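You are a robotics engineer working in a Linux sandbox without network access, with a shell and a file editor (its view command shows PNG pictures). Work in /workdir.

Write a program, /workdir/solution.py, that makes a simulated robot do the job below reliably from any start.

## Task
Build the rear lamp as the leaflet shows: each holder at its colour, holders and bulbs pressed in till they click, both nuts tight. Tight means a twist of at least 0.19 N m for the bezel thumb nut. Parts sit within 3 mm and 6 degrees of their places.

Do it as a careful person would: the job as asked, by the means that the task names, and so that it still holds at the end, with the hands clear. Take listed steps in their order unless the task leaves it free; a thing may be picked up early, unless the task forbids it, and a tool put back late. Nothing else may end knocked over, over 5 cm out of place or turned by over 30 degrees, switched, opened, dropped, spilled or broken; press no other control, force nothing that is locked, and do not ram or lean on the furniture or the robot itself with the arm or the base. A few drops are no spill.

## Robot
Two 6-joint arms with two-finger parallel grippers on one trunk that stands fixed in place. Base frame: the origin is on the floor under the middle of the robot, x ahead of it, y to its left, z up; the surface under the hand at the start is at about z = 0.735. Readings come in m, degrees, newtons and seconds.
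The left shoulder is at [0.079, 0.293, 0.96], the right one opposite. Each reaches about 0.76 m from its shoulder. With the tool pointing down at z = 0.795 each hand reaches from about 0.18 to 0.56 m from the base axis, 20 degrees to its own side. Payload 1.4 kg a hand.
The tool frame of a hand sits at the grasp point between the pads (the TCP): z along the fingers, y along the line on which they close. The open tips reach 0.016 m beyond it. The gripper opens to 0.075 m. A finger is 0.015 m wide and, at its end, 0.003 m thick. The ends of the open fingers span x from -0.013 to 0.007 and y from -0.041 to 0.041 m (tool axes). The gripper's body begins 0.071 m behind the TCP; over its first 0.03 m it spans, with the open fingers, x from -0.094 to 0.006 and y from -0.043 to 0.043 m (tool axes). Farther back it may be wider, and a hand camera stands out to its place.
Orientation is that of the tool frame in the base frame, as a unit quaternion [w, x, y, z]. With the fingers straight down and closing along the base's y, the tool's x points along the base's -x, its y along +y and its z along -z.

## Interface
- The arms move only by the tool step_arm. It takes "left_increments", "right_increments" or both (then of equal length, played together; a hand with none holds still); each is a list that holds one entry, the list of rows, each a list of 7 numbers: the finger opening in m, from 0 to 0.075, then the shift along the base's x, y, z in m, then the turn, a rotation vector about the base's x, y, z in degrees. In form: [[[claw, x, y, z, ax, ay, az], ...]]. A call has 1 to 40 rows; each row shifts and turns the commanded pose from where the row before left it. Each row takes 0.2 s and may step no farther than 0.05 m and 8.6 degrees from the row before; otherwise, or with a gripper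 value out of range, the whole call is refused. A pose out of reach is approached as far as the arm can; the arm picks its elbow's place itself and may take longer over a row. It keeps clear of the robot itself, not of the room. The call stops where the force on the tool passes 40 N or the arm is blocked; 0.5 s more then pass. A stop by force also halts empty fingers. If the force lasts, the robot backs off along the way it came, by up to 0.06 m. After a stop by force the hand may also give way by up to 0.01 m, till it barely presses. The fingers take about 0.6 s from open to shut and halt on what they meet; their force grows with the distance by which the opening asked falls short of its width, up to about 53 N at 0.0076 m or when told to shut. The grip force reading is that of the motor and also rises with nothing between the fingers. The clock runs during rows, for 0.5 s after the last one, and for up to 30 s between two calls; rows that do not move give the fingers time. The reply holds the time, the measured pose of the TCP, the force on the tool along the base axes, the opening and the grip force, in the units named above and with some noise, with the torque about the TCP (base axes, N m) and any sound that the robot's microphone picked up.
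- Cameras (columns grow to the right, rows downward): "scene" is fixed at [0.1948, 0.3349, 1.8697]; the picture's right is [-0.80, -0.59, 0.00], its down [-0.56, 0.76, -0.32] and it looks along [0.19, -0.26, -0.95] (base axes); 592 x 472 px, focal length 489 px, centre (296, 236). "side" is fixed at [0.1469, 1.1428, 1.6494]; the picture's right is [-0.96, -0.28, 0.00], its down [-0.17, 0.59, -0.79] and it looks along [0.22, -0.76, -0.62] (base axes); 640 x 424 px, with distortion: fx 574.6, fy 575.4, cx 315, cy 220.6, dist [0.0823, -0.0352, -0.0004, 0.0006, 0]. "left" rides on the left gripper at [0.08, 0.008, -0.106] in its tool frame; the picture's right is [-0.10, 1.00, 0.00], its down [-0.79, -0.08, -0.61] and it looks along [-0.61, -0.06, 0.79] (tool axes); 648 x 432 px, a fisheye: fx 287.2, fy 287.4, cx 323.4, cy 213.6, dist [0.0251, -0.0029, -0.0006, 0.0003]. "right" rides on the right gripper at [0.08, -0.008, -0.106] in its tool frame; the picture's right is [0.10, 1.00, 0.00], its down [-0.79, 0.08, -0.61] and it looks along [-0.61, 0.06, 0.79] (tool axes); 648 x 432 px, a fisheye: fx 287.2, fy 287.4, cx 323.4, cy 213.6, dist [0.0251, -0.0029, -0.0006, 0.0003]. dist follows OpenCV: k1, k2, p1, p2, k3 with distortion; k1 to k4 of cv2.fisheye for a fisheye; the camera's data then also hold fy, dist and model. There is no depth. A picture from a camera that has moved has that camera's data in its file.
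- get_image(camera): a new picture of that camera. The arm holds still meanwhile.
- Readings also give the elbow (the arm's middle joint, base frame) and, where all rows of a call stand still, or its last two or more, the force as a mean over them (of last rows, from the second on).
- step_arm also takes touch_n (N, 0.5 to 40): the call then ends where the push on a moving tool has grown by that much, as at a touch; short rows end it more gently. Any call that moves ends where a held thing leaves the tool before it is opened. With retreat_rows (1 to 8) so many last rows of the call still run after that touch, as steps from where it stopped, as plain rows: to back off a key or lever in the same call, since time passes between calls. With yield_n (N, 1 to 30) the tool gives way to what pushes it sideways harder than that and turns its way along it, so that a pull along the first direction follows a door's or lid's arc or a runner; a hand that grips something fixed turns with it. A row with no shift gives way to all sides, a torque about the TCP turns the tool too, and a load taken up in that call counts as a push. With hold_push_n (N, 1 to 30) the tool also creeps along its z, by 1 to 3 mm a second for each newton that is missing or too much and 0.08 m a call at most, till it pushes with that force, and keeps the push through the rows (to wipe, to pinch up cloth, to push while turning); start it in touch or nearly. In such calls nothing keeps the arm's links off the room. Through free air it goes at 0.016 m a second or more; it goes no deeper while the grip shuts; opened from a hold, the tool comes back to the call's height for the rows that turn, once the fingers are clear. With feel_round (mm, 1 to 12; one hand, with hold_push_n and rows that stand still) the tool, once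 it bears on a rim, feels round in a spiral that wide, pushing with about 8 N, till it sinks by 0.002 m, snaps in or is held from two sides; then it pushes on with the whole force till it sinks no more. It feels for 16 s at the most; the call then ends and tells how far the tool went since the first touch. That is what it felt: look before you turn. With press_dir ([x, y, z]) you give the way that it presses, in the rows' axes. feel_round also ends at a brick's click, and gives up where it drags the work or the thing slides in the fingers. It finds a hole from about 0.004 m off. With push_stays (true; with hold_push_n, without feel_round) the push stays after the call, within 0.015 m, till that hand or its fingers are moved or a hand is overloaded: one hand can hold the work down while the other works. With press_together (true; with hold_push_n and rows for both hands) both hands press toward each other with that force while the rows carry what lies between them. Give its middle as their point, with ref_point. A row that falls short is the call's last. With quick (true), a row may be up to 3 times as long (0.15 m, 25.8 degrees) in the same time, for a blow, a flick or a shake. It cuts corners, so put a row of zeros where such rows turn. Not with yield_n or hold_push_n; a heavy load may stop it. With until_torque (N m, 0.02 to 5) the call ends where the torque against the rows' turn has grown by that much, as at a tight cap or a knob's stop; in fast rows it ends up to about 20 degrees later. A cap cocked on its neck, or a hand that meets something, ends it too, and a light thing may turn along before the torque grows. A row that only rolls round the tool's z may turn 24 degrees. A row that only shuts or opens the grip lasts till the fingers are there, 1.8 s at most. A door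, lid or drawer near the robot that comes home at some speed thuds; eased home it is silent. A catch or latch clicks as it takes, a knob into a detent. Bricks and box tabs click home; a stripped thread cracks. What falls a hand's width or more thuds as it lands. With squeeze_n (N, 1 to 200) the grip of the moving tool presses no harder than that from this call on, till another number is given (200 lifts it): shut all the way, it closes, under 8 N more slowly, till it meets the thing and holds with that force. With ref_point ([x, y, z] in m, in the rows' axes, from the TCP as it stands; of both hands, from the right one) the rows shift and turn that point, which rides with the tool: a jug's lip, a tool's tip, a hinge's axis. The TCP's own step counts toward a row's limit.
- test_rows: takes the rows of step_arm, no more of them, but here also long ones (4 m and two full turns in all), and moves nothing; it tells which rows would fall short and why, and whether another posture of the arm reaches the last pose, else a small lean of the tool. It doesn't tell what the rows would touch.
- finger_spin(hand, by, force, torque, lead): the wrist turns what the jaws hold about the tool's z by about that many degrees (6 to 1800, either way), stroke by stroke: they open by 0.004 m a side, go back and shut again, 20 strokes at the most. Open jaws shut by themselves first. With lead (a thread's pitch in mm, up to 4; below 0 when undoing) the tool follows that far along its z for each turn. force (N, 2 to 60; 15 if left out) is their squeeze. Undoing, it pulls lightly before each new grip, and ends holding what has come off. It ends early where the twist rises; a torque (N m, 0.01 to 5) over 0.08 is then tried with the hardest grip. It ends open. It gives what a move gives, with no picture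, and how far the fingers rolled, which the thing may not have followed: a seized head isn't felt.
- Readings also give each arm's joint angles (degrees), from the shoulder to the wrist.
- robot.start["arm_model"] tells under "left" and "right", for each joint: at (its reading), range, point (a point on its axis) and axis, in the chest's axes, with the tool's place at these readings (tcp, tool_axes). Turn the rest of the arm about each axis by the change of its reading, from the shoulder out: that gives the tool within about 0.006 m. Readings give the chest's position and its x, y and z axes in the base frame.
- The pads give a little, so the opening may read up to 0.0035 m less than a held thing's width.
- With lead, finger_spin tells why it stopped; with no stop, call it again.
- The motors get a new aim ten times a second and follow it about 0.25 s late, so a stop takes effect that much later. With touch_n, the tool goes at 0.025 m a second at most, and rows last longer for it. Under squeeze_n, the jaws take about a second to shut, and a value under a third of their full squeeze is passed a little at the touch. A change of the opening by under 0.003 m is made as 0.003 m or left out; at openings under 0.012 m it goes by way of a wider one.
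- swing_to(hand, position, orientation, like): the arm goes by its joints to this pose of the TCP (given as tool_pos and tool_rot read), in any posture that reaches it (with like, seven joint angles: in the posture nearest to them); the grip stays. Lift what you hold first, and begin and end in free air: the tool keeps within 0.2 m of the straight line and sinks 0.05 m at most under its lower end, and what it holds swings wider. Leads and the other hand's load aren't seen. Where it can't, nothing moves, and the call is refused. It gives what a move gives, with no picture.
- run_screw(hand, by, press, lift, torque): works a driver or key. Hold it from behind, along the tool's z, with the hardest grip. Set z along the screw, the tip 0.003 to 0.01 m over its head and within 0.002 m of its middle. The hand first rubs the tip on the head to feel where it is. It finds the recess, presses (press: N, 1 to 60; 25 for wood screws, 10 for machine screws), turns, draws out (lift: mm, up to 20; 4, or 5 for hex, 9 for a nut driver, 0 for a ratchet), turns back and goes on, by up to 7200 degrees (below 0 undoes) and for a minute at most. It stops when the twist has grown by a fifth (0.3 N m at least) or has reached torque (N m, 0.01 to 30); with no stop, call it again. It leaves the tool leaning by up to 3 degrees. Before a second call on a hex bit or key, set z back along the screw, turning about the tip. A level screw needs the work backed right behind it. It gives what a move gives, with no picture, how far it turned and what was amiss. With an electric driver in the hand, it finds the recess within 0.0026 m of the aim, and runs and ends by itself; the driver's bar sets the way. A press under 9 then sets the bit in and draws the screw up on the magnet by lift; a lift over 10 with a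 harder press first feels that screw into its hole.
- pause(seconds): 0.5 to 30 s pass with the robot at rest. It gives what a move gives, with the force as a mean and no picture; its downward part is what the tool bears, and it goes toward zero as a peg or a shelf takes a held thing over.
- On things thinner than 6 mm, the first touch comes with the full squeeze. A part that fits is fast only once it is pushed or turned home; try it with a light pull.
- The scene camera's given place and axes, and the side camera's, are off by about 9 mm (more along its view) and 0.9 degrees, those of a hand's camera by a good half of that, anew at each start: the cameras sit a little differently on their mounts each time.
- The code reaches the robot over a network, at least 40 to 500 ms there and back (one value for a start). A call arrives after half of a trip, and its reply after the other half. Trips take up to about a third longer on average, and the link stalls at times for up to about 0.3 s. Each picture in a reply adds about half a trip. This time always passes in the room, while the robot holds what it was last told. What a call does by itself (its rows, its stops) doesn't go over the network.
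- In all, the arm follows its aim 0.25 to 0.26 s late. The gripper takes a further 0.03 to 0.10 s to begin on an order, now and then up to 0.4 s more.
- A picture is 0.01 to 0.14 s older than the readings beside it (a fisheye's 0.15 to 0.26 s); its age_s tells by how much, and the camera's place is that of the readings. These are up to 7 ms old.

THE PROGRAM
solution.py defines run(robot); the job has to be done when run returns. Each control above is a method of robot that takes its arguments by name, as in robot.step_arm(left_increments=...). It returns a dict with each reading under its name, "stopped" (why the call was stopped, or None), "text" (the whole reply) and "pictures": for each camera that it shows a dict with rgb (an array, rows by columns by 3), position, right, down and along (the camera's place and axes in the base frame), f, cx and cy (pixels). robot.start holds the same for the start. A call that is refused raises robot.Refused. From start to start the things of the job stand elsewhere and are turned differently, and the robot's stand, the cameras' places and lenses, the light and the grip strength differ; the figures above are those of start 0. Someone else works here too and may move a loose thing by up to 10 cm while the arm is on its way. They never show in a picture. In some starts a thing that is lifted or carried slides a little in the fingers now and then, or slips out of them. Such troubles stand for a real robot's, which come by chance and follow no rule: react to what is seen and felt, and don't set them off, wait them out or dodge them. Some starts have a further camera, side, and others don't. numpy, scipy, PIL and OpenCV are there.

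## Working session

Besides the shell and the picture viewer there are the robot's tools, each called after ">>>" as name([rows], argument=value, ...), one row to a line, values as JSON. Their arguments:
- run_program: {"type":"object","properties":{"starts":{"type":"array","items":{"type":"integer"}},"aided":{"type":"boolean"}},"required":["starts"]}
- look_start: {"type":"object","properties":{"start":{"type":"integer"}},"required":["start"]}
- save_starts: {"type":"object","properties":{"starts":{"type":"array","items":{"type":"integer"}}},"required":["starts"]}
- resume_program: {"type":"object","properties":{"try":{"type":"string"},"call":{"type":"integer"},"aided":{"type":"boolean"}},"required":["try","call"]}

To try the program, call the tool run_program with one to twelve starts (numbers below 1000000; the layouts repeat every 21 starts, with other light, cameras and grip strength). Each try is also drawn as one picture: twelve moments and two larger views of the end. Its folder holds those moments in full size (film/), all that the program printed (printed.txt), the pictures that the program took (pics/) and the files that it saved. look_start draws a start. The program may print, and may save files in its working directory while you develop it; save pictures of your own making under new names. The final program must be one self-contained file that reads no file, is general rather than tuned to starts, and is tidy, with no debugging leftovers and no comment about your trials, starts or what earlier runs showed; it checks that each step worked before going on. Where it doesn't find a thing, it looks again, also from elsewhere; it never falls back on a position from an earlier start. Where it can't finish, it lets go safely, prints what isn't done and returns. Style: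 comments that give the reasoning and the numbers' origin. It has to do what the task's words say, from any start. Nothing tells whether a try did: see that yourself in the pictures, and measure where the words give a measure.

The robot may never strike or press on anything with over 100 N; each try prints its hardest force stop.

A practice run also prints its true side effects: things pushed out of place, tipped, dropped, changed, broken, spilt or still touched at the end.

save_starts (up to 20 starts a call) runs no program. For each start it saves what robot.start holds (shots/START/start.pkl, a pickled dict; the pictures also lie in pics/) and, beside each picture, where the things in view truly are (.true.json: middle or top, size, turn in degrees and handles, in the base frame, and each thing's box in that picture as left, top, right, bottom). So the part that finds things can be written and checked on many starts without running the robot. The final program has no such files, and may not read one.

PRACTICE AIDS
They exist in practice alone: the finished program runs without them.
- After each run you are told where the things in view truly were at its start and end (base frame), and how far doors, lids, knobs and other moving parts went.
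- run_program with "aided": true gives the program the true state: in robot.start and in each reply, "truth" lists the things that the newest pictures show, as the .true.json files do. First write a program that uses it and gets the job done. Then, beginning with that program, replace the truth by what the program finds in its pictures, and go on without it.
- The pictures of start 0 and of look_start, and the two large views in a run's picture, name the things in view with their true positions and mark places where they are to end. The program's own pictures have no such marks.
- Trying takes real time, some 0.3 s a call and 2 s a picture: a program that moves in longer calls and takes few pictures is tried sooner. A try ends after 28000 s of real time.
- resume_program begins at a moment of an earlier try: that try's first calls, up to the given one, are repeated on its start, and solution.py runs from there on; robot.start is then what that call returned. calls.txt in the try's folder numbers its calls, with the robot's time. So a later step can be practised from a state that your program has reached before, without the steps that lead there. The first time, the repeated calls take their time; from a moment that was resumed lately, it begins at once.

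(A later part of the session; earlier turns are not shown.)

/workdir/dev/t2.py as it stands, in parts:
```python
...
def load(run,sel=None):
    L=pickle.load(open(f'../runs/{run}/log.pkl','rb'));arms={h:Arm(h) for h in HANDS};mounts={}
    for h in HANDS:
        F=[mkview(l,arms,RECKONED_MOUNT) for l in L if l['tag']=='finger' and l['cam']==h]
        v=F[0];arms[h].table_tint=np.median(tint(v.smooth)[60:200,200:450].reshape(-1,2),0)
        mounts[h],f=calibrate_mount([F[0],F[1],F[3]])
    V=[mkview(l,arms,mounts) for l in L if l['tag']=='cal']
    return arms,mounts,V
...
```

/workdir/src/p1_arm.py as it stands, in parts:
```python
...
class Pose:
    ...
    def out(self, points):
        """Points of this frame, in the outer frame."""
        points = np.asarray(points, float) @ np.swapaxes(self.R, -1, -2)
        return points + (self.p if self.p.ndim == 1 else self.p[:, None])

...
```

>>> run_program(starts=[1,2], aided=true)

```text
start 1: the program ran to its end; ended at 1664 s after 1003 calls; force stops 0; side effects: none; picture: runs/029_start1/film.png
truly, at the start (base frame, m): rear lamp housing middle [0.481, 0.084, 0.771], turned -90.0 degrees; reflector cup middle [0.496, 0.544, 0.757], turned -180.0 degrees; amber lens middle [0.584, 0.468, 0.763], turned -180.0 degrees; reflector cup middle [0.479, 0.443, 0.757], turned 172.0 degrees; red lens middle [0.584, 0.316, 0.763], turned -180.0 degrees; reflector cup middle [0.732, 0.328, 0.748], turned 159.0 degrees; red lens middle [0.584, 0.544, 0.763], turned -180.0 degrees; reflector cup middle [0.461, 0.342, 0.757], turned 176.0 degrees; clear lens middle [0.584, 0.392, 0.763], turned -180.0 degrees; lamp bezel middle [0.637, 0.052, 0.761], turned -88.0 degrees; orange bulb holder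 middle [0.514, -0.109, 0.746], turned 93.0 degrees; amber flasher bulb middle [0.535, -0.262, 0.768], turned 0.0 degrees; red bulb holder middle [0.403, -0.297, 0.747], turned -23.0 degrees; clear signal bulb middle [0.535, -0.414, 0.768], turned 0.0 degrees; blue bulb holder middle [0.431, -0.547, 0.747], turned 49.0 degrees; clear signal bulb middle [0.535, -0.338, 0.768], turned 0.0 degrees
truly, at the end (base frame, m): rear lamp housing middle [0.305, 0.002, 0.771], turned -90.0 degrees; reflector cup middle [0.304, -0.032, 0.768], turned 52.0 degrees; amber lens middle [0.584, 0.468, 0.763], turned -180.0 degrees; reflector cup middle [0.304, 0.036, 0.768], turned -44.0 degrees; red lens middle [0.584, 0.316, 0.763], turned -180.0 degrees; reflector cup middle [0.732, 0.328, 0.748], turned 159.0 degrees; red lens middle [0.584, 0.544, 0.763], turned -180.0 degrees; reflector cup middle [0.305, 0.104, 0.768], turned -63.0 degrees; clear lens middle [0.584, 0.392, 0.763], turned -180.0 degrees; lamp bezel middle [0.637, 0.052, 0.761], turned -88.0 degrees; orange bulb holder middle [0.305, 0.104, 0.76], turned -123.0 degrees; amber flasher bulb middle [0.535, -0.262, 0.768], turned 0.0 degrees; red bulb holder middle [0.305, 0.036, 0.76], turned 88.0 degrees; clear signal bulb middle [0.535, -0.414, 0.768], turned 0.0 degrees; blue bulb holder middle [0.304, -0.032, 0.76], turned 43.0 degrees; clear signal bulb middle [0.535, -0.338, 0.768], turned 0.0 degrees
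Stopped, because the fingers cannot get at the grey cup. Not done: grey cup, amber bulb, clear bulb, clear bulb, clear bulb, amber lens, red lens, red lens, clear lens, grey bezel, brass nut, brass nut, last check

start 2: the program ran to its end; ended at 3239 s after 1646 calls; force stops 0; side effects: none; picture: runs/029_start2/film.png
truly, at the start (base frame, m): rear lamp housing middle [0.424, -0.096, 0.771], turned -101.0 degrees; reflector cup middle [0.401, 0.401, 0.756], turned -6.0 degrees; amber lens middle [0.534, 0.299, 0.763], turned 180.0 degrees; reflector cup middle [0.446, 0.3, 0.757], turned 180.0 degrees; red lens middle [0.672, 0.236, 0.754], turned -133.0 degrees; reflector cup middle [0.524, 0.141, 0.757], turned 69.0 degrees; red lens middle [0.572, 0.416, 0.759], turned -110.0 degrees; reflector cup middle [0.445, 0.148, 0.757], turned 180.0 degrees; clear lens middle [0.511, 0.222, 0.763], turned 9.0 degrees; lamp bezel middle [0.565, -0.089, 0.761], turned -92.0 degrees; orange bulb holder middle [0.406, -0.339, 0.755], turned 42.0 degrees; amber flasher bulb middle [0.485, -0.412, 0.768], turned 0.0 degrees; red bulb holder middle [0.433, -0.488, 0.76], turned 0.0 degrees; clear signal bulb middle [0.522, -0.576, 0.754], turned -157.0 degrees; blue bulb holder middle [0.38, -0.512, 0.747], turned 101.0 degrees; clear signal bulb middle [0.511, -0.484, 0.754], turned 172.0 degrees
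truly, at the end (base frame, m): rear lamp housing middle [0.306, -0.007, 0.771], turned -89.0 degrees; reflector cup middle [0.307, -0.109, 0.768], turned 53.0 degrees; amber lens middle [0.41, 0.252, 0.763], turned -18.0 degrees; reflector cup middle [0.306, -0.041, 0.768], turned 122.0 degrees; red lens middle [0.672, 0.236, 0.754], turned -133.0 degrees; reflector cup middle [0.305, 0.026, 0.768], turned -62.0 degrees; red lens middle [0.572, 0.416, 0.759], turned -110.0 degrees; reflector cup middle [0.305, 0.095, 0.768], turned -49.0 degrees; clear lens middle [0.513, 0.221, 0.763], turned 9.0 degrees; lamp bezel middle [0.565, -0.089, 0.761], turned -92.0 degrees; orange bulb holder middle [0.305, 0.095, 0.76], turned -82.0 degrees; amber flasher bulb middle [0.305, 0.095, 0.784], turned -153.0 degrees; red bulb holder middle [0.306, 0.027, 0.76], turned 17.0 degrees; clear signal bulb middle [0.307, -0.041, 0.784], turned -150.0 degrees; blue bulb holder middle [0.307, -0.041, 0.76], turned 51.0 degrees; clear signal bulb middle [0.307, -0.109, 0.784], turned 174.0 degrees
Stopped, because the fingers did not get a proper hold. Not done: amber lens, red lens, red lens, clear lens, grey bezel, brass nut, brass nut, last check
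```

```bash
cd /workdir && cat > dev/L.sh <<'EOF'
#!/bin/bash
grep -E "checkpoint|TROUBLE|   at |SEAT|purpose|plate|across|web|SLID$|>>|tighten|stir|AIM|MOVED|FINISH|grip (left|right)" /workdir/runs/$1*/out.txt | grep -v "heard: snap$" | cut -c1-${2:-170}
EOF
chmod +x dev/L.sh; dev/L.sh 029_start1
```

```text
[157] checkpoint surveyed
[167] plate 5 0.90 [475.71  80.52 735.  ] -89.96 [0.38 0.4  0.18 0.04 0.03 0.04]
[217] plate 6 0.91 [299.71  -0.61 735.  ] -90.44 [0.62 1.13 0.35 0.06 0.11 0.08]
[217] checkpoint 0 ('holder', 'orange') t=404.0 real=297 cpu=56
[225] grip right cost 7.95 tilt 5.02 opening 33.80
[239] purpose lay
[254] grip right cost 5.16 tilt 30.08 opening 33.80
[270] purpose stand
[285] grip right cost 0.00 tilt 0.09 opening 33.80
[298] purpose home
[316] checkpoint 1 ('holder', 'red') t=563.5 real=425 cpu=64
[324] grip right cost 6.17 tilt 25.09 opening 33.80
[338] purpose stand
[353] grip right cost 0.00 tilt 0.16 opening 33.80
[366] purpose home
[383]    MOVED red bulb holder [0.305, 0.036, 0.76] tilt 0 yaw 88.00
[384] checkpoint 2 ('holder', 'blue') t=673.2 real=522 cpu=70
[392] grip right cost 10.40 tilt 22.31 opening 33.80
[407] purpose lay
[422] grip right cost 4.88 tilt 34.94 opening 33.80
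[436] purpose stand
[451] grip right cost 0.00 tilt 0.19 opening 33.80
[463] purpose home
[483]    MOVED blue bulb holder [0.304, -0.032, 0.76] tilt 0 yaw 43.00
[484] checkpoint 3 ('holder', 'white') t=835.9 real=650 cpu=78
[492] grip right cost 0.00 tilt 0.03 opening 33.80
[506] purpose home
[537] plate 6 0.87 [299.39  -0.12 735.  ] -90.47 [0.61 0.82 0.32 0.08 0.13 0.11]
[537] checkpoint 4 ('cup', 'grey') t=923.7 real=722 cpu=81
[546] grip left cost 0.00 tilt 0.22 opening 61.40
[558] purpose home
[571] SEAT ('cup', 'grey') -102 [-0.   -0.09  0.24 -0.14  0.52 -0.  ] 0.61
[572]    MOVED reflector cup [0.305, 0.104, 0.768] tilt 0 yaw -63.00
[573] checkpoint 5 ('cup', 'grey') t=983.3 real=768 cpu=83
[581] grip left cost 0.00 tilt 0.09 opening 61.40
[595] purpose home
[612] SEAT ('cup', 'grey') -34 [-0.27  0.17  0.22  0.    1.02  0.05] 0.62
[613]    MOVED reflector cup [0.304, 0.036, 0.768] tilt 0 yaw -44.00
[613] checkpoint 6 ('cup', 'grey') t=1043.4 real=818 cpu=85
[621] TROUBLE the fingers cannot get at the grey cup
[621]    at plan_grip:1676 < take:2203 < put_in:2220 < work:2492
[635] plate 6 0.84 [299.58  -0.28 735.  ] -90.47 [0.64 0.87 0.36 0.1  0.11 0.1 ]
[635] SEAT ('cup', 'grey') -102 [-0.08  0.09 -0.61  0.17 -0.21  0.02] 0.76
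[635] SEAT ('cup', 'grey') -34 [-0.13  0.13 -0.65 -0.2  -0.63  0.02] 0.77
[656] checkpoint 6 ('cup', 'grey') t=1110.5 real=866 cpu=91
[664] TROUBLE the fingers cannot get at the grey cup
[664]    at plan_grip:1676 < take:2203 < put_in:2220 < work:2492
[678] plate 6 0.83 [299.74   0.09 735.  ] -90.48 [0.52 0.86 0.27 0.1  0.13 0.1 ]
[678] SEAT ('cup', 'grey') -102 [-0.13 -0.05 -0.2   0.03 -0.33 -0.21] 0.76
[678] SEAT ('cup', 'grey') -34 [-0.16  0.02 -0.26 -0.22 -0.6   0.21] 0.77
[699] checkpoint 6 ('cup', 'grey') t=1177.9 real=918 cpu=96
[707] grip left cost 0.00 tilt 0.02 opening 61.40
[720] SLID
[720] purpose home
[723] SLID
[737] SEAT ('cup', 'grey') 34 [-0.18 -0.22  0.34 -1.04  0.81  0.1 ] 0.66
[738]    MOVED reflector cup [0.304, -0.032, 0.768] tilt 0 yaw 52.00
[738] checkpoint 7 ('cup', 'grey') t=1239.0 real=970 cpu=98
[746] TROUBLE the fingers cannot get at the grey cup
[746]    at plan_grip:1676 < take:2203 < put_in:2220 < work:2492
[760] plate 6 0.81 [299.66   0.07 735.  ] -90.50 [0.49 0.95 0.82 0.17 0.1  0.12]
[760] SEAT ('cup', 'grey') -102 [-0.18  0.02 -0.71 -0.2   0.1   0.02] 0.80
[760] SEAT ('cup', 'grey') -34 [-0.17 -0.08 -0.24 -0.34 -0.45  0.26] 0.74
[760] SEAT ('cup', 'grey') 34 [-0.28  0.05 -0.46 -0.2  -0.47  0.1 ] 0.83
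[781] checkpoint 7 ('cup', 'grey') t=1306.0 real=1015 cpu=104
[789] TROUBLE the fingers cannot get at the grey cup
[789]    at plan_grip:1676 < take:2203 < put_in:2220 < work:2492
[803] plate 6 0.82 [299.74   0.01 735.  ] -90.50 [0.41 1.01 0.26 0.14 0.19 0.14]
[803] SEAT ('cup', 'grey') -102 [-0.1  -0.02 -0.53 -0.07 -0.34  0.  ] 0.77
[803] SEAT ('cup', 'grey') -34 [-0.21  0.01 -0.39 -0.32 -0.39  0.13] 0.76
[803] SEAT ('cup', 'grey') 34 [-0.19 -0.02 -0.4  -0.52 -0.7  -0.27] 0.83
[824] checkpoint 7 ('cup', 'grey') t=1373.3 real=1062 cpu=110
[832] TROUBLE the fingers cannot get at the grey cup
[832]    at plan_grip:1676 < take:2203 < put_in:2220 < work:2492
[846] plate 6 0.81 [299.43   0.   735.  ] -90.49 [0.55 1.01 0.73 0.14 0.13 0.12]
[846] SEAT ('cup', 'grey') -102 [-0.13  0.16 -0.66  0.22 -0.07 -0.86] 0.78
[846] SEAT ('cup', 'grey') -34 [-0.11  0.09 -0.29 -0.04 -0.57  0.08] 0.74
[846] SEAT ('cup', 'grey') 34 [-0.31  0.11 -0.46 -0.22 -0.39  0.03] 0.81
[867] checkpoint 7 ('cup', 'grey') t=1441.4 real=1110 cpu=116
[875] TROUBLE the fingers cannot get at the grey cup
[875]    at plan_grip:1676 < take:2203 < put_in:2220 < work:2492
[889] plate 6 0.82 [299.91   0.04 735.  ] -90.50 [0.83 0.98 0.25 0.13 0.2  0.1 ]
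[889] SEAT ('cup', 'grey') -102 [-0.09  0.05 -0.57 -0.02 -0.28  0.04] 0.78
[889] SEAT ('cup', 'grey') -34 [-0.3  -0.15 -0.35 -0.53 -0.3   0.34] 0.74
[889] SEAT ('cup', 'grey') 34 [-0.19  0.04 -0.45 -0.31 -0.72  0.08] 0.83
[910] checkpoint 7 ('cup', 'grey') t=1509.9 real=1152 cpu=122
[918] TROUBLE the fingers cannot get at the grey cup
[918]    at plan_grip:1676 < take:2203 < put_in:2220 < work:2492
[932] plate 6 0.81 [299.36   0.11 735.  ] -90.49 [0.62 1.14 0.77 0.13 0.15 0.08]
[932] SEAT ('cup', 'grey') -102 [-0.09  0.08 -0.72  0.06 -0.07  0.  ] 0.79
[932] SEAT ('cup', 'grey') -34 [-0.16 -0.05 -0.28 -0.22 -0.5   0.03] 0.75
[932] SEAT ('cup', 'grey') 34 [-0.3   0.07 -0.37 -0.13 -0.4   0.15] 0.81
[951] checkpoint 7 ('cup', 'grey') t=1577.1 real=1192 cpu=128
[959] TROUBLE the fingers cannot get at the grey cup
[959]    at plan_grip:1676 < take:2203 < put_in:2220 < work:2492
[973] plate 6 0.82 [299.45   0.25 735.  ] -90.49 [0.58 0.92 0.3  0.09 0.19 0.1 ]
[973] SEAT ('cup', 'grey') -102 [-0.19 -0.17 -0.19 -0.04 -0.2   0.02] 0.74
[973] SEAT ('cup', 'grey') -34 [-0.22 -0.01 -0.58 -0.36 -0.46 -0.04] 0.76
[973] SEAT ('cup', 'grey') 34 [-0.2   0.1  -0.5  -0.16 -0.67 -0.01] 0.82
[992] checkpoint 7 ('cup', 'grey') t=1644.3 real=1234 cpu=134
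[1000] TROUBLE the fingers cannot get at the grey cup
[1000]    at plan_grip:1676 < take:2203 < put_in:2220 < work:2492
[1003] FINISH [('cup', 'grey'), ('bulb', 'amber'), ('bulb', 'clear'), ('bulb', 'clear'), ('bulb', 'clear'), ('lens', 'amber'), ('lens', 'red'), ('lens', 'red'), ('lens', 
```

```bash
cd /workdir && dev/L.sh 029_start2
```

```text
[145] checkpoint surveyed
[158] plate 6 0.88 [419.08 -92.06 735.  ] -100.51 [0.68 0.71 0.09 0.09 0.1  0.1 ]
[207] plate 6 0.93 [301.55  -3.51 735.  ] -89.30 [0.7  0.9  0.35 0.09 0.08 0.08]
[207] checkpoint 0 ('holder', 'orange') t=423.9 real=301 cpu=56
[215] grip right cost 7.92 tilt 41.41 opening 33.80
[230] purpose stand
[245] grip right cost 0.00 tilt 0.08 opening 33.80
[258] purpose home
[274] checkpoint 1 ('holder', 'red') t=550.9 real=407 cpu=62
[282] grip right cost 0.00 tilt 0.02 opening 33.80
[298] purpose home
[312]    MOVED red bulb holder [0.306, 0.027, 0.76] tilt 0 yaw 17.00
[313] checkpoint 2 ('holder', 'blue') t=619.5 real=465 cpu=65
[321] grip right cost 5.42 tilt 49.97 opening 33.80
[336] purpose stand
[351] grip right cost 0.00 tilt 0.10 opening 33.80
[364] purpose home
[378]    MOVED blue bulb holder [0.307, -0.041, 0.76] tilt 1 yaw 51.00
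[379] checkpoint 3 ('holder', 'white') t=739.7 real=561 cpu=70
[387] grip right cost 0.00 tilt 0.04 opening 33.80
[399] purpose home
[402] SLID
[430] plate 6 0.86 [301.05  -3.3  735.  ] -89.32 [0.57 0.86 0.47 0.07 0.12 0.11]
[430] checkpoint 4 ('cup', 'grey') t=836.4 real=636 cpu=74
[439] grip left cost 0.00 tilt 0.23 opening 61.40
[455] purpose home
[468] SEAT ('cup', 'grey') -102 [-0.14  0.58  0.   -0.02  0.66  0.07] 0.66
[469]    MOVED reflector cup [0.305, 0.095, 0.768] tilt 0 yaw -49.00
[470] checkpoint 5 ('cup', 'grey') t=908.5 real=693 cpu=76
[478] grip left cost 0.00 tilt 0.10 opening 61.40
[490] purpose home
[507] SEAT ('cup', 'grey') -34 [-0.34 -0.19  0.31 -1.25 -0.45 -0.17] 0.73
[508]    MOVED reflector cup [0.306, 0.026, 0.768] tilt 0 yaw -62.00
[508] checkpoint 6 ('cup', 'grey') t=966.2 real=745 cpu=79
[516] grip left cost 0.00 tilt 0.12 opening 61.40
[531] SLID
[531] purpose home
[545] SEAT ('cup', 'grey') 34 [-0.25  0.08 -0.39 -1.31 -0.02 -0.03] 0.73
[546]    MOVED reflector cup [0.306, -0.041, 0.768] tilt 0 yaw 122.00
[547] checkpoint 7 ('cup', 'grey') t=1030.9 real=801 cpu=81
[555] grip left cost 0.16 tilt 18.04 opening 61.40
[571] SLID
[571] purpose home
[588] SEAT ('cup', 'grey') 102 [-0.51  0.17 -0.17 -0.68  0.23 -0.02] 0.66
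[589]    MOVED reflector cup [0.307, -0.109, 0.768] tilt 0 yaw 53.00
[603] plate 6 0.78 [301.93  -3.36 735.  ] -89.19 [0.41 0.57 0.49 0.12 0.06 0.1 ]
[603] SEAT ('cup', 'grey') -102 [-0.44  0.7  -0.55  0.12  0.58 -0.83] 0.69
[603] SEAT ('cup', 'grey') -34 [-0.04 -0.33 -0.58 -0.07 -0.57 -0.1 ] 0.72
[603] SEAT ('cup', 'grey') 34 [-0.09 -0.   -0.42 -0.62 -0.82  0.33] 0.74
[603] SEAT ('cup', 'grey') 102 [-0.21  0.22 -0.57 -0.46  0.36 -0.26] 0.78
[603] checkpoint 8 ('bulb', 'amber') t=1128.3 real=880 cpu=84
[611] grip right cost 0.00 tilt 0.08 opening 35.00
[625] purpose home
[630] SLID
[703] TROUBLE the amber bulb does not go in
[703]    at insert:2336 < assemble:2255 < put_in:2222 < work:2492
[704]    MOVED amber flasher bulb [0.302, 0.098, 0.798] tilt 18 yaw 23.00
[727] plate 6 0.78 [300.55  -3.56 735.  ] -89.44 [0.6  0.7  0.61 0.15 0.07 0.2 ]
[727] SEAT ('cup', 'grey') -102 [-0.26  0.82 -0.6  -0.03 -0.01 -0.  ] 0.82
[727] SEAT ('cup', 'grey') -34 [-0.08 -0.51 -0.4  -0.24  0.14  0.04] 0.75
[727] SEAT ('cup', 'grey') 34 [-0.02 -0.43 -0.48 -1.23 -0.04  0.12] 0.79
[727] SEAT ('cup', 'grey') 102 [-0.13 -0.06 -0.42 -0.53 -0.   -0.76] 0.70
[756] checkpoint 8 ('bulb', 'amber') t=1424.2 real=1154 cpu=92
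[765] grip right cost 3.59 tilt 20.97 opening 35.00
[778] purpose loose
[809]    MOVED amber flasher bulb [0.305, 0.095, 0.784] tilt 0 yaw -153.00
[809] checkpoint 9 ('bulb', 'clear') t=1531.5 real=1243 cpu=96
[817] grip right cost 0.00 tilt 0.04 opening 35.00
[829] purpose home
[847] checkpoint 10 ('bulb', 'clear') t=1606.3 real=1313 cpu=98
[855] grip right cost 17.12 tilt 9.91 opening 18.80
[866] TROUBLE the hand has met something on its way down
[866]    at reach_for:2046 < pick_up:2063 < take:2204 < put_in:2220 < work:2492
[882] plate 6 0.79 [301.84  -3.33 735.  ] -89.25 [0.71 0.6  0.35 0.08 0.07 0.07]
[906] checkpoint 10 ('bulb', 'clear') t=1725.4 real=1389 cpu=110
[914] grip right cost 20.87 tilt 27.48 opening 18.80
[923] TROUBLE the hand has met something on its way down
[923]    at reach_for:2046 < pick_up:2063 < take:2204 < put_in:2220 < work:2492
[939] plate 6 0.78 [301.86  -3.3  735.  ] -89.24 [0.73 0.63 0.34 0.09 0.08 0.08]
[967] checkpoint 10 ('bulb', 'clear') t=1858.2 real=1473 cpu=121
[975] grip right cost 10.36 tilt 16.16 opening 25.80
[991] purpose lay
[1006] grip right cost 3.49 tilt 36.10 opening 35.00
[1018] purpose loose
[1050]    MOVED clear signal bulb [0.307, -0.041, 0.784] tilt 0 yaw -150.00
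[1050] checkpoint 11 ('bulb', 'clear') t=2017.4 real=1604 cpu=127
[1059] grip right cost 14.77 tilt 18.56 opening 28.00
[1073] purpose loose
[1074]    >> step_arm stopped in row 9 (right hand): the held thing left the tool; the commanded pose is now the measured one
[1074] TROUBLE a move was stopped (stopped in row 9 (right hand): the held thing left the tool; the commanded pose is now the measured one)
[1074]    at run:1388 < go:1407 < travel:1785 < line_up:2241 < assemble:2255 < put_in:2222 < work:2492
[1075]    MOVED clear signal bulb [0.517, -0.374, 0.755] tilt 81 yaw 180.00
[1090] plate 6 0.88 [301.29  -3.35 735.  ] -89.27 [0.79 0.6  0.35 0.08 0.1  0.09]
[1112] checkpoint 11 ('bulb', 'clear') t=2140.3 real=1683 cpu=138
[1120] grip right cost 10.41 tilt 11.04 opening 21.80
[1133] purpose lay
[1148] grip right cost 3.54 tilt 36.22 opening 35.00
[1164] purpose loose
[1167] SLID
[1195]    MOVED clear signal bulb [0.307, -0.109, 0.784] tilt 0 yaw 174.00
[1209] plate 6 0.83 [300.93  -3.54 735.  ] -89.35 [0.47 0.94 0.52 0.09 0.11 0.18]
[1209] checkpoint 12 ('lens', 'amber') t=2316.8 real=1815 cpu=146
[1218] grip left cost 0.00 tilt 0.18 opening 61.40
[1233] purpose home
[1234]    >> step_arm stopped in row 8 (left hand): the held thing left the tool; the commanded pose is now the measured one
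[1234] TROUBLE a move was stopped (stopped in row 8 (left hand): the held thing left the tool; the commanded pose is now the measured one)
[1234]    at run:1388 < go:1407 < travel:1785 < line_up:2241 < assemble:2255 < put_in:2222 < work:2492
[1235]    MOVED amber lens [0.413, 0.253, 0.763] tilt 180 yaw -20.00
[1249] plate 6 0.88 [301.28  -3.55 735.  ] -89.26 [0.7  0.79 0.35 0.07 0.09 0.07]
[1284] checkpoint 12 ('lens', 'amber') t=2462.6 real=1905 cpu=153
[1292] grip left cost 11.17 tilt 55.02 opening 61.40
[1305] TROUBLE the fingers did not get a proper hold
[1305]    at shut:2055 < pick_up:2064 < take:2204 < put_in:2220 < work:2492
[1323] plate 6 0.88 [301.37  -3.37 735.  ] -89.27 [0.63 0.59 0.25 0.07 0.09 0.06]
[1354] checkpoint 12 ('lens', 'amber') t=2612.8 real=2002 cpu=161
[1362] grip left cost 11.19 tilt 55.20 opening 61.40
[1373] TROUBLE the fingers did not get a proper hold
[1373]    at shut:2055 < pick_up:2064 < take:2204 < put_in:2220 < work:2492
[1391] plate 6 0.79 [301.77  -3.34 735.  ] -89.26 [0.67 0.62 0.4  0.08 0.06 0.06]
[1418] checkpoint 12 ('lens', 'amber') t=2744.8 real=2085 cpu=168
[1426] grip left cost 11.33 tilt 55.10 opening 61.40
[1437] TROUBLE the fingers did not get a proper hold
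[1437]    at shut:2055 < pick_up:2064 < take:2204 < put_in:2220 < work:2492
[1455] plate 6 0.87 [301.4   -3.28 735.  ] -89.27 [0.64 0.62 0.31 0.08 0.09 0.06]
[1486] checkpoint 12 ('lens', 'amber') t=2883.4 real=2162 cpu=175
[1494] grip right cost 11.42 tilt 50.06 opening 61.40
[1506] TROUBLE the fingers did not get a proper hold
[1506]    at shut:2055 < pick_up:2064 < take:2204 < put_in:2220 < work:2492
[1525] plate 6 0.88 [301.23  -3.34 735.  ] -89.27 [0.65 0.58 0.26 0.09 0.08 0.08]
[1552] checkpoint 12 ('lens', 'amber') t=3035.5 real=2243 cpu=182
[1560] grip right cost 12.20 tilt 40.07 opening 61.40
[1575] TROUBLE the fingers did not get a proper hold
[1575]    at shut:2055 < pick_up:2064 < take:2204 < put_in:2220 < work:2492
[1594] plate 6 0.88 [301.29  -3.41 735.  ] -89.26 [0.72 0.63 0.34 0.08 0.09 0.07]
[1621] checkpoint 12 ('lens', 'amber') t=3187.2 real=2323 cpu=190
[1629] grip left cost 12.29 tilt 44.96 opening 61.40
[1640] TROUBLE the fingers did not get a proper hold
[1640]    at shut:2055 < pick_up:2064 < take:2204 < put_in:2220 < work:2492
[1646] FINISH [('lens', 'amber'), ('lens', 'red'), ('lens', 'red'), ('lens', 'clear'), ('bezel', 'grey'), ('nut', 'brass'), ('nut', 'brass'), ('check', 'last')] 3238.80 r
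```

```bash
cd /workdir && grep -h -B1 -A1 -E "SLID" runs/029_start*/out.txt | cut -c1-170 | grep -v "^--" | grep -E "SLID|in hand"; sed -n '/^\[611\]/,/^\[660\]/p' runs/029_start2/out.txt | cut -c1-200
```

```text
[239] SLID? 0.79 0.87 [-0.25  0.09 -2.48  0.06  3.45  0.5 ]
[239] in hand 0.79 [-0.43  0.16 -0.64  0.04 -1.12  0.52] TRUE d [ 5.8  0.9 -0.9] tilt 91 mine 89.4
[272] SLID? 0.92 0.83 [-1.62  0.02  0.1  -0.14 -8.83  0.2 ]
[272] in hand 0.92 [-0.12 -0.04 -0.89  0.08 -0.55 -0.13] TRUE d [ 3.6  0.5 -0.3] tilt 7 mine 6.6
[301] SLID? 0.50 0.33 [ 1.27 -0.1   0.19  0.22  3.14 -0.01]
[301] in hand 0.50 [ 0.55  0.    0.    0.23 -0.13  0.  ] TRUE d [5.8 0.7 1.1] tilt 1 mine 0.3
[338] SLID? 0.91 0.81 [ -1.12   0.14   1.37  -0.22 -10.29   0.38]
[338] in hand 0.91 [ 0.52  0.11  0.69 -0.2  -1.62  0.42] TRUE d [ 3.9  1.5 -0.4] tilt 90 mine 89.3
[340] SLID? 0.74 0.64 [ -3.16   0.3    2.46  -0.3  -12.96   0.46]
[340] in hand 0.74 [ 1.38  0.03  0.11  0.03  0.08 -0.07] TRUE d [4.8 2.8 0.9] tilt 13 mine 13.8
[409] SLID? 0.83 0.84 [-0.17  0.01 -1.32  0.04  3.45  0.08]
[409] in hand 0.83 [-0.18  0.19  0.11  0.19  0.82  0.5 ] TRUE d [ 4.3  0.1 -0.3] tilt 91 mine 90.8
[511] SLID? 0.48 0.34 [ 4.79 -0.22  1.79 -0.05 13.79  0.  ]
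[511] in hand 0.48 [ 0.55  0.12 -0.12  0.   -0.63 -0.  ] 
[720] SLID? 0.39 0.79 [-1.34  0.07 -4.02 -0.37 -4.15 -0.01]
[720] SLID
[720] in hand 0.79 [-0.18  0.07 -0.99 -0.37 -0.15 -0.03] TRUE d [ 4.   1.  -0.2] tilt 1 mine 3.2
[723] SLID? 0.49 0.81 [ 1.1  -0.02  2.68  0.13  1.16  0.01]
[723] SLID
[723] in hand 0.81 [ 1.38 -0.02 -1.81  0.13  1.16  0.01] TRUE d [ 4.9  2.8 -0.5] tilt 2 mine 0.9
[232] SLID? 0.96 0.61 [ -3.61  -0.01   2.25  -0.08 -12.67   0.11]
[232] in hand 0.96 [ 0.25  0.09 -1.46 -0.08  0.45  0.14] TRUE d [ 2.8 -5.6  1. ] tilt 7 mine 7.2
[263] SLID? 0.55 0.43 [ 1.08 -0.07 -1.04  0.01  1.79  0.  ]
[263] in hand 0.55 [ 0.52 -0.07  0.38  0.14 -0.37  0.  ] TRUE d [ 6.2 -5.1  0.9] tilt 1 mine 0.6
[336] SLID? 0.74 0.84 [-1.24  0.03 -1.16  0.12 -3.07  0.1 ]
[336] in hand 0.74 [-0.18  0.03  0.02  0.11 -0.01  0.09] TRUE d [ 3.8 -3.9  0.5] tilt 90 mine 88.4
[338] SLID? 0.65 0.76 [-3.42 -0.12  2.99 -0.18 -2.37 -0.09]
[338] in hand 0.65 [-0.4  -0.01 -0.   -0.02  0.12 -0.02] TRUE d [ 2.9 -2.6 -1.6] tilt 2 mine 0.8
[364] SLID? 0.57 0.56 [ 0.55 -0.18  0.41  0.44  0.1   0.  ]
[364] in hand 0.57 [ 0.87 -0.15 -0.19  0.33 -0.04  0.  ] TRUE d [ 3.7 -2.7 -0.3] tilt 0 mine 0.6
[402] SLID? 0.33 0.78 [ 0.05  0.07  2.74 -0.38 -0.63 -0.  ]
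[402] SLID
[402] in hand 0.78 [ 0.06  0.07 -0.26 -0.38 -0.63 -0.  ] 
[531] SLID? 0.41 0.80 [-0.67 -0.06 -1.56  0.13 -0.03 -0.  ]
[531] SLID
[531] in hand 0.80 [-0.64 -0.06  0.69  0.13 -0.03 -0.  ] TRUE d [ 6.5 -5.2 -1.1] tilt 1 mine 0.7
[571] SLID? 0.47 0.80 [-0.94 -0.51 -1.76  1.42 -0.14  0.  ]
[571] SLID
[571] in hand 0.80 [-0.2  -0.51  0.36  1.42 -0.14  0.  ] TRUE d [ 6.8 -3.4 -0.9] tilt 19 mine 19.8
[625] SLID? 0.22 0.44 [-0.43  0.56 -3.51 -0.93 -1.04 -0.01]
[625] in hand 0.22 [ 0.74  0.44  0.15 -0.27  1.93  0.01] TRUE d [ 3.8 -6.6  1.8] tilt 1 mine 2.3
[628] SLID? 0.42 0.40 [ -9.49  -0.09  -4.4    0.14 -16.2    0.02]
[628] in hand 0.42 [-0.5   0.7  -0.37 -0.23 -0.35  0.  ] TRUE d [ 6.2 -5.3  2.1] tilt 3 mine 2.2
[630] SLID? 0.37 0.77 [ -9.64   0.22  -5.13  -0.72 -16.81  -0.11]
[630] SLID
[630] in hand 0.77 [-0.07  0.22 -0.47 -0.69 -0.81 -0.21] TRUE d [ 2.6 -3.3 -2.2] tilt 2 mine 17.6
[778] SLID? 0.59 0.61 [-1.65 -0.55  2.87  0.27 -4.65 -0.42]
[778] in hand 0.59 [-0.21 -0.63  0.63  0.29 -0.97 -0.49] TRUE d [ 4.3 -1.6  1.3] tilt 81 mine 80.9
[832] SLID? 0.36 0.40 [ -6.59   0.02  -3.09   0.23 -12.44   0.03]
[832] in hand 0.36 [-0.27  0.31 -0.16 -0.9  -0.93 -0.01] 
[1018] SLID? 0.44 0.46 [ 0.66 -0.11 -0.58  0.07  1.12 -0.07]
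[1018] in hand 0.44 [ 0.17  0.04  0.16 -0.08  0.68  0.08] TRUE d [ 3.  -5.8  0.1] tilt 82 mine 81.9
[1023] SLID? 0.65 0.50 [-1.77  0.    1.66 -0.16 -3.99  0.15]
[1023] in hand 0.65 [ 0.31 -0.72 -0.06  0.33  0.1  -0.33] TRUE d [ 4.3 -4.5 -0.6] tilt 1 mine 0.7
[1073] SLID? 0.30 0.46 [-2.68  0.08  7.43  0.21 -3.78 -0.41]
[1073] in hand 0.30 [ 0.07  0.31  0.1   0.02  0.34 -0.05] TRUE d [ 2.2 -8.  -1.1] tilt 82 mine 80.3
[1135] SLID? 0.57 0.59 [-0.01  0.03  0.14 -0.03  1.24 -0.07]
[1135] in hand 0.57 [-0.02 -0.    0.96  0.03  1.07  0.06] TRUE d [ 3.4 -3.2  0.8] tilt 83 mine 81.1
[1164] SLID? 0.31 0.44 [-3.11 -0.32  4.19  0.28 -0.06 -0.28]
[1164] in hand 0.31 [-0.22  0.04 -0.07  0.07 -0.28 -0.07] TRUE d [ 1.9 -7.6 -0.4] tilt 81 mine 81.0
[1167] SLID? 0.35 0.75 [ 1.82  0.37  1.49 -0.23  0.53  0.23]
[1167] SLID
[1167] in hand 0.75 [ 0.25  0.37 -0.12 -0.23  0.53  0.23] TRUE d [ 3.6 -5.5 -0.7] tilt 1 mine 0.7
[611]   found amber bulb [ 481.59 -408.15  766.59] tilt 0.08 merit 0.68 [ 0.35  0.43 -0.28]
[611] grip right cost 0.00 tilt 0.08 opening 35.00
[613]    lowered 42 [ 0.36  0.16 -0.31 -0.12  0.09  0.05] lag [-0.54 -0.73  1.06 -0.17 -0.02  0.03]
[614] sight q [-18.41  48.99  69.81  59.69  -2.24 -46.52] 0.69 63 drift [-0.24  0.6   0.52  0.05  0.    0.  ] moved in tool [-2.24 -0.18  0.43  0.44 -0.31 -0.11]
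[615]    lowered 22 [ 0.81 -0.84  3.76  0.15 -0.22 -0.36] lag [-0.38 -0.47  1.48 -0.63 -0.23  0.22]
[616] sight q [-18.65  50.48  70.94  56.89  -2.38 -46.62] 0.44 57 drift [ 0.6  -1.06  0.37 -0.03 -0.04  0.  ] moved in tool [ 4.56 -0.1  -0.25  0.59 -0.3  -0.06]
[619]    hover 0.50 [ 0.07 -0.2   0.17]
[621]    lowered 0 [-0.21  0.54  0.97 -0.18  0.07 -0.1 ] lag [-0.16 -0.55  1.26 -0.43  0.18  0.34]
[623] shut 23.90 of 24.00 26.80 [-0.4   0.45 -0.42 -0.18  0.07 -0.1 ]
[625] SLID? 0.22 0.44 [-0.43  0.56 -3.51 -0.93 -1.04 -0.01]
[625] in hand 0.22 [ 0.74  0.44  0.15 -0.27  1.93  0.01] TRUE d [ 3.8 -6.6  1.8] tilt 1 mine 2.3
[625] purpose home
[627]    lowered 0 [ 1.03  0.05  0.69  0.22 -0.06  0.07] lag [ 0.31 -0.53  1.25 -0.3  -0.03 -0.55]
[628] SLID? 0.42 0.40 [ -9.49  -0.09  -4.4    0.14 -16.2    0.02]
[628] in hand 0.42 [-0.5   0.7  -0.37 -0.23 -0.35  0.  ] TRUE d [ 6.2 -5.3  2.1] tilt 3 mine 2.2
[628] sight q [ 54.93  46.87  70.95  60.32  -2.64 -99.18] 0.74 310 drift [ 0.3  -0.23  0.55  0.08  0.01  0.01] moved in tool [ 1.41  0.37 -0.51  0.02 -0.04 -0.04]
[629]    lowered 0 [-0.02 -0.15 -0.84 -0.47 -0.53 -0.26] lag [ 0.06 -0.54  1.21 -0.29  0.68 -0.04]
[630] SLID? 0.37 0.77 [ -9.64   0.22  -5.13  -0.72 -16.81  -0.11]
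[630] SLID
[630] in hand 0.77 [-0.07  0.22 -0.47 -0.69 -0.81 -0.21] TRUE d [ 2.6 -3.3 -2.2] tilt 2 mine 17.6
[630] sight q [ 54.66  47.38  72.82  57.86  -1.17 -99.33] 0.77 273 drift [-0.2   0.03  0.23  0.01 -0.01  0.01] moved in tool [-1.03  0.7  -0.33 -0.02  0.03  0.04]
[632]    hover 1 [0.34 0.   1.01]
[633]    push 36.29 0 -> [-0.02  0.69  4.32  0.32  0.28  0.1 ] [-0.27 -0.16  1.84] 
[634]    push 31.29 2 -> [-1.11  1.15  8.06  0.71  0.63  0.04] [ 1.31 -0.53  6.36] 
[635]    push 44.29 0 -> [-0.89 -0.63 -4.21  0.2   0.59 -0.02] [0.86 0.5  0.11] 
[637]    hover 1 [-0.29 -0.23  1.45]
[638]    push 36.29 0 -> [ 0.67  0.34  3.63  0.06 -0.23 -0.12] [-1.78 -1.94  0.31] 
[639]    push 31.29 2 -> [ 1.01  0.14  8.25  0.21 -0.3   0.22] [ 0.33 -0.9   4.15] 
[640]    push 44.29 0 -> [ 0.73 -0.15  0.39 -0.15 -0.03  0.28] [ 0.44  0.29 -0.82] 
[644]    hover 0 [-0.17  0.63  0.49]
[645]    push 36.29 0 -> [-0.27  0.5   4.19  0.12 -0.14  0.09] [ 0.51 -0.43  2.5 ] 
[646]    push 31.29 2 -> [-0.43  0.58  8.36  0.65  0.28 -0.09] [ 1.54 -0.14  5.13] 
[647]    push 44.29 0 -> [-2.6   0.83 -1.83  0.18  0.45  0.34] [ 0.82  1.04 -0.27] 
[651]    hover 0 [ 0.54 -0.18  0.83]
[652]    push 36.29 0 -> [ 1.14  0.8   4.32  0.18 -0.28 -0.03] [ 0.24 -0.13  1.13] 
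[653]    push 31.29 2 -> [0.56 0.99 8.18 0.58 0.05 0.05] [-0.76 -1.67  3.75] 
[654]    push 44.29 0 -> [-0.05 -0.58 -2.46  0.18  0.21  0.11] [ 1.14  1.16 -0.73] 
[657]    hover 0.50 [0.41 0.07 1.71]
[658]    push 36.29 0 -> [ 1.37  1.    3.75  0.18 -0.26 -0.18] [ 0.26 -0.7   1.48] 
[659]    push 31.29 2 -> [ 0.47  1.31  7.78  0.66 -0.08 -0.01] [ 1.33 -0.33  4.52] 
[660]    push 44.29 0 -> [-0.12 -0.48 -2.63  0.18  0.24 -0.04] [-0.49 -0.75 -0.42] 
```

```bash
cd /workdir && cat dev/cat.py; ls runs/029_start2/dbg | awk '$1>"0600" && $1<"0990"' | tr '\n' ' '; python3 - <<'EOF'
import json,glob,numpy as np
for s in range(21):
    T=json.load(open(glob.glob(f'/workdir/shots/{s}/**/*scene*.true.json',recursive=True)[0]))
    T=T['things'] if isinstance(T,dict) else T
    o=[]
    for t in T:
        c=np.array(t.get('centre') or t.get('middle'));d=min(np.hypot(c[0]-0.06,c[1]-y) for y in (0.3,-0.3))
        if d>0.58 and 'bezel' not in t['name'] or ((t.get('tilt') or 0)>20 and ('cup' in t['name'] or 'lens' in t['name'])): o.append(f"{t['name']} {c[:2]} d={d:.3f} tilt={t.get('tilt')}")
    print(s,o)
EOF
```

```text
import sys,numpy as np;from PIL import Image;from vw import grid
a=sys.argv[1:];cols=int(a.pop(0));sc=float(a.pop(0))
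grid([np.array(Image.open(f).convert('RGB')) for f in a],cols,labels=[f.split('/')[-1] for f in a],scale=sc)
0603_seat.jpg 0611_insp0.jpg 0611_insp1.jpg 0614_sight.jpg 0616_sight.jpg 0625_hand.jpg 0628_hand.jpg 0628_sight.jpg 0630_hand.jpg 0630_sight.jpg 0727_seat.jpg 0765_insp0.jpg 0765_insp1.jpg 0768_sight.jpg 0770_sight.jpg 0778_hand.jpg 0781_hand.jpg 0781_sight.jpg 0783_hand.jpg 0783_sight.jpg 0793_sight.jpg 0795_sight.jpg 0817_insp0.jpg 0817_insp1.jpg 0820_sight.jpg 0822_sight.jpg 0829_hand.jpg 0832_hand.jpg 0832_sight.jpg 0834_hand.jpg 0834_sight.jpg 0855_insp0.jpg 0855_insp1.jpg 0858_sight.jpg 0860_sight.jpg 0906_insp0.jpg 0906_insp1.jpg 0914_insp0.jpg 0914_insp1.jpg 0917_sight.jpg 0919_sight.jpg 0967_insp0.jpg 0967_insp1.jpg 0975_insp0.jpg 0975_insp1.jpg 0978_sight.jpg 0980_sight.jpg 0 ['red lens [0.691 0.311] d=0.631 tilt=0']
1 ['reflector cup [0.732 0.328] d=0.673 tilt=0']
2 ['red lens [0.672 0.236] d=0.615 tilt=0']
3 ['amber lens [0.629 0.518] d=0.609 tilt=13', 'red lens [0.566 0.606] d=0.591 tilt=0']
4 ['red lens [0.613 0.556] d=0.609 tilt=0', 'clear lens [0.701 0.382] d=0.646 tilt=0']
5 ['reflector cup [0.658 0.356] d=0.601 tilt=0', 'red lens [0.582 0.577] d=0.591 tilt=11']
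6 ['red lens [0.718 0.422] d=0.669 tilt=0']
7 ['red lens [0.566 0.59 ] d=0.583 tilt=0']
8 []
9 ['red lens [0.75  0.372] d=0.694 tilt=0', 'red lens [0.628 0.558] d=0.624 tilt=0']
10 ['reflector cup [0.694 0.254] d=0.636 tilt=0', 'red lens [0.601 0.516] d=0.583 tilt=0']
11 ['red lens [0.74  0.377] d=0.684 tilt=0', 'red lens [0.606 0.578] d=0.613 tilt=13']
12 ['red lens [0.649 0.314] d=0.589 tilt=11', 'red lens [0.623 0.579] d=0.628 tilt=12', 'clear lens [0.707 0.421] d=0.658 tilt=0']
13 ['red lens [0.677 0.423] d=0.629 tilt=0', 'red lens [0.582 0.598] d=0.601 tilt=12']
14 ['red lens [0.579 0.585] d=0.592 tilt=11', 'clear lens [0.693 0.402] d=0.641 tilt=0']
15 ['reflector cup [0.638 0.358] d=0.581 tilt=0']
16 ['reflector cup [0.681 0.328] d=0.622 tilt=0', 'red lens [0.606 0.543] d=0.598 tilt=13']
17 ['clear lens [0.725 0.301] d=0.665 tilt=0']
18 ['red lens [0.549 0.643] d=0.597 tilt=13', 'clear lens [0.667 0.431] d=0.621 tilt=0']
19 ['clear lens [0.646 0.292] d=0.586 tilt=0']
20 ['amber lens [0.622 0.476] d=0.589 tilt=0', 'red lens [0.664 0.333] d=0.605 tilt=0', 'clear signal bulb [ 0.61  -0.502] d=0.586 tilt=81']
```

```bash
cd /workdir/dev && cat vw.py | head -20; D=../runs/029_start2/dbg; python3 cat.py 4 0.8 $D/0614_sight.jpg $D/0616_sight.jpg $D/0625_hand.jpg $D/0628_hand.jpg $D/0630_hand.jpg $D/0829_hand.jpg $D/0832_hand.jpg $D/0834_hand.jpg
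```

```text
import numpy as np,cv2,pickle
from PIL import Image,ImageDraw
def grid(ims,cols,path='/workdir/tmp/m.png',labels=None,scale=1.0):
    ims=[np.clip(i,0,255).astype(np.uint8) for i in ims]
    ims=[np.dstack([i]*3) if i.ndim==2 else i for i in ims]
    if scale!=1: ims=[cv2.resize(i,None,fx=scale,fy=scale,interpolation=cv2.INTER_CUBIC if scale>1 else cv2.INTER_AREA) for i in ims]
    h=max(i.shape[0] for i in ims);w=max(i.shape[1] for i in ims)
    W=Image.new('RGB',(w*cols,h*((len(ims)+cols-1)//cols)));D=ImageDraw.Draw(W)
    for k,i in enumerate(ims):
        W.paste(Image.fromarray(i),((k%cols)*w,(k//cols)*h))
        if labels is not None: D.text(((k%cols)*w+3,(k//cols)*h+2),str(labels[k]),fill=(255,255,0))
    W.save(path)
```

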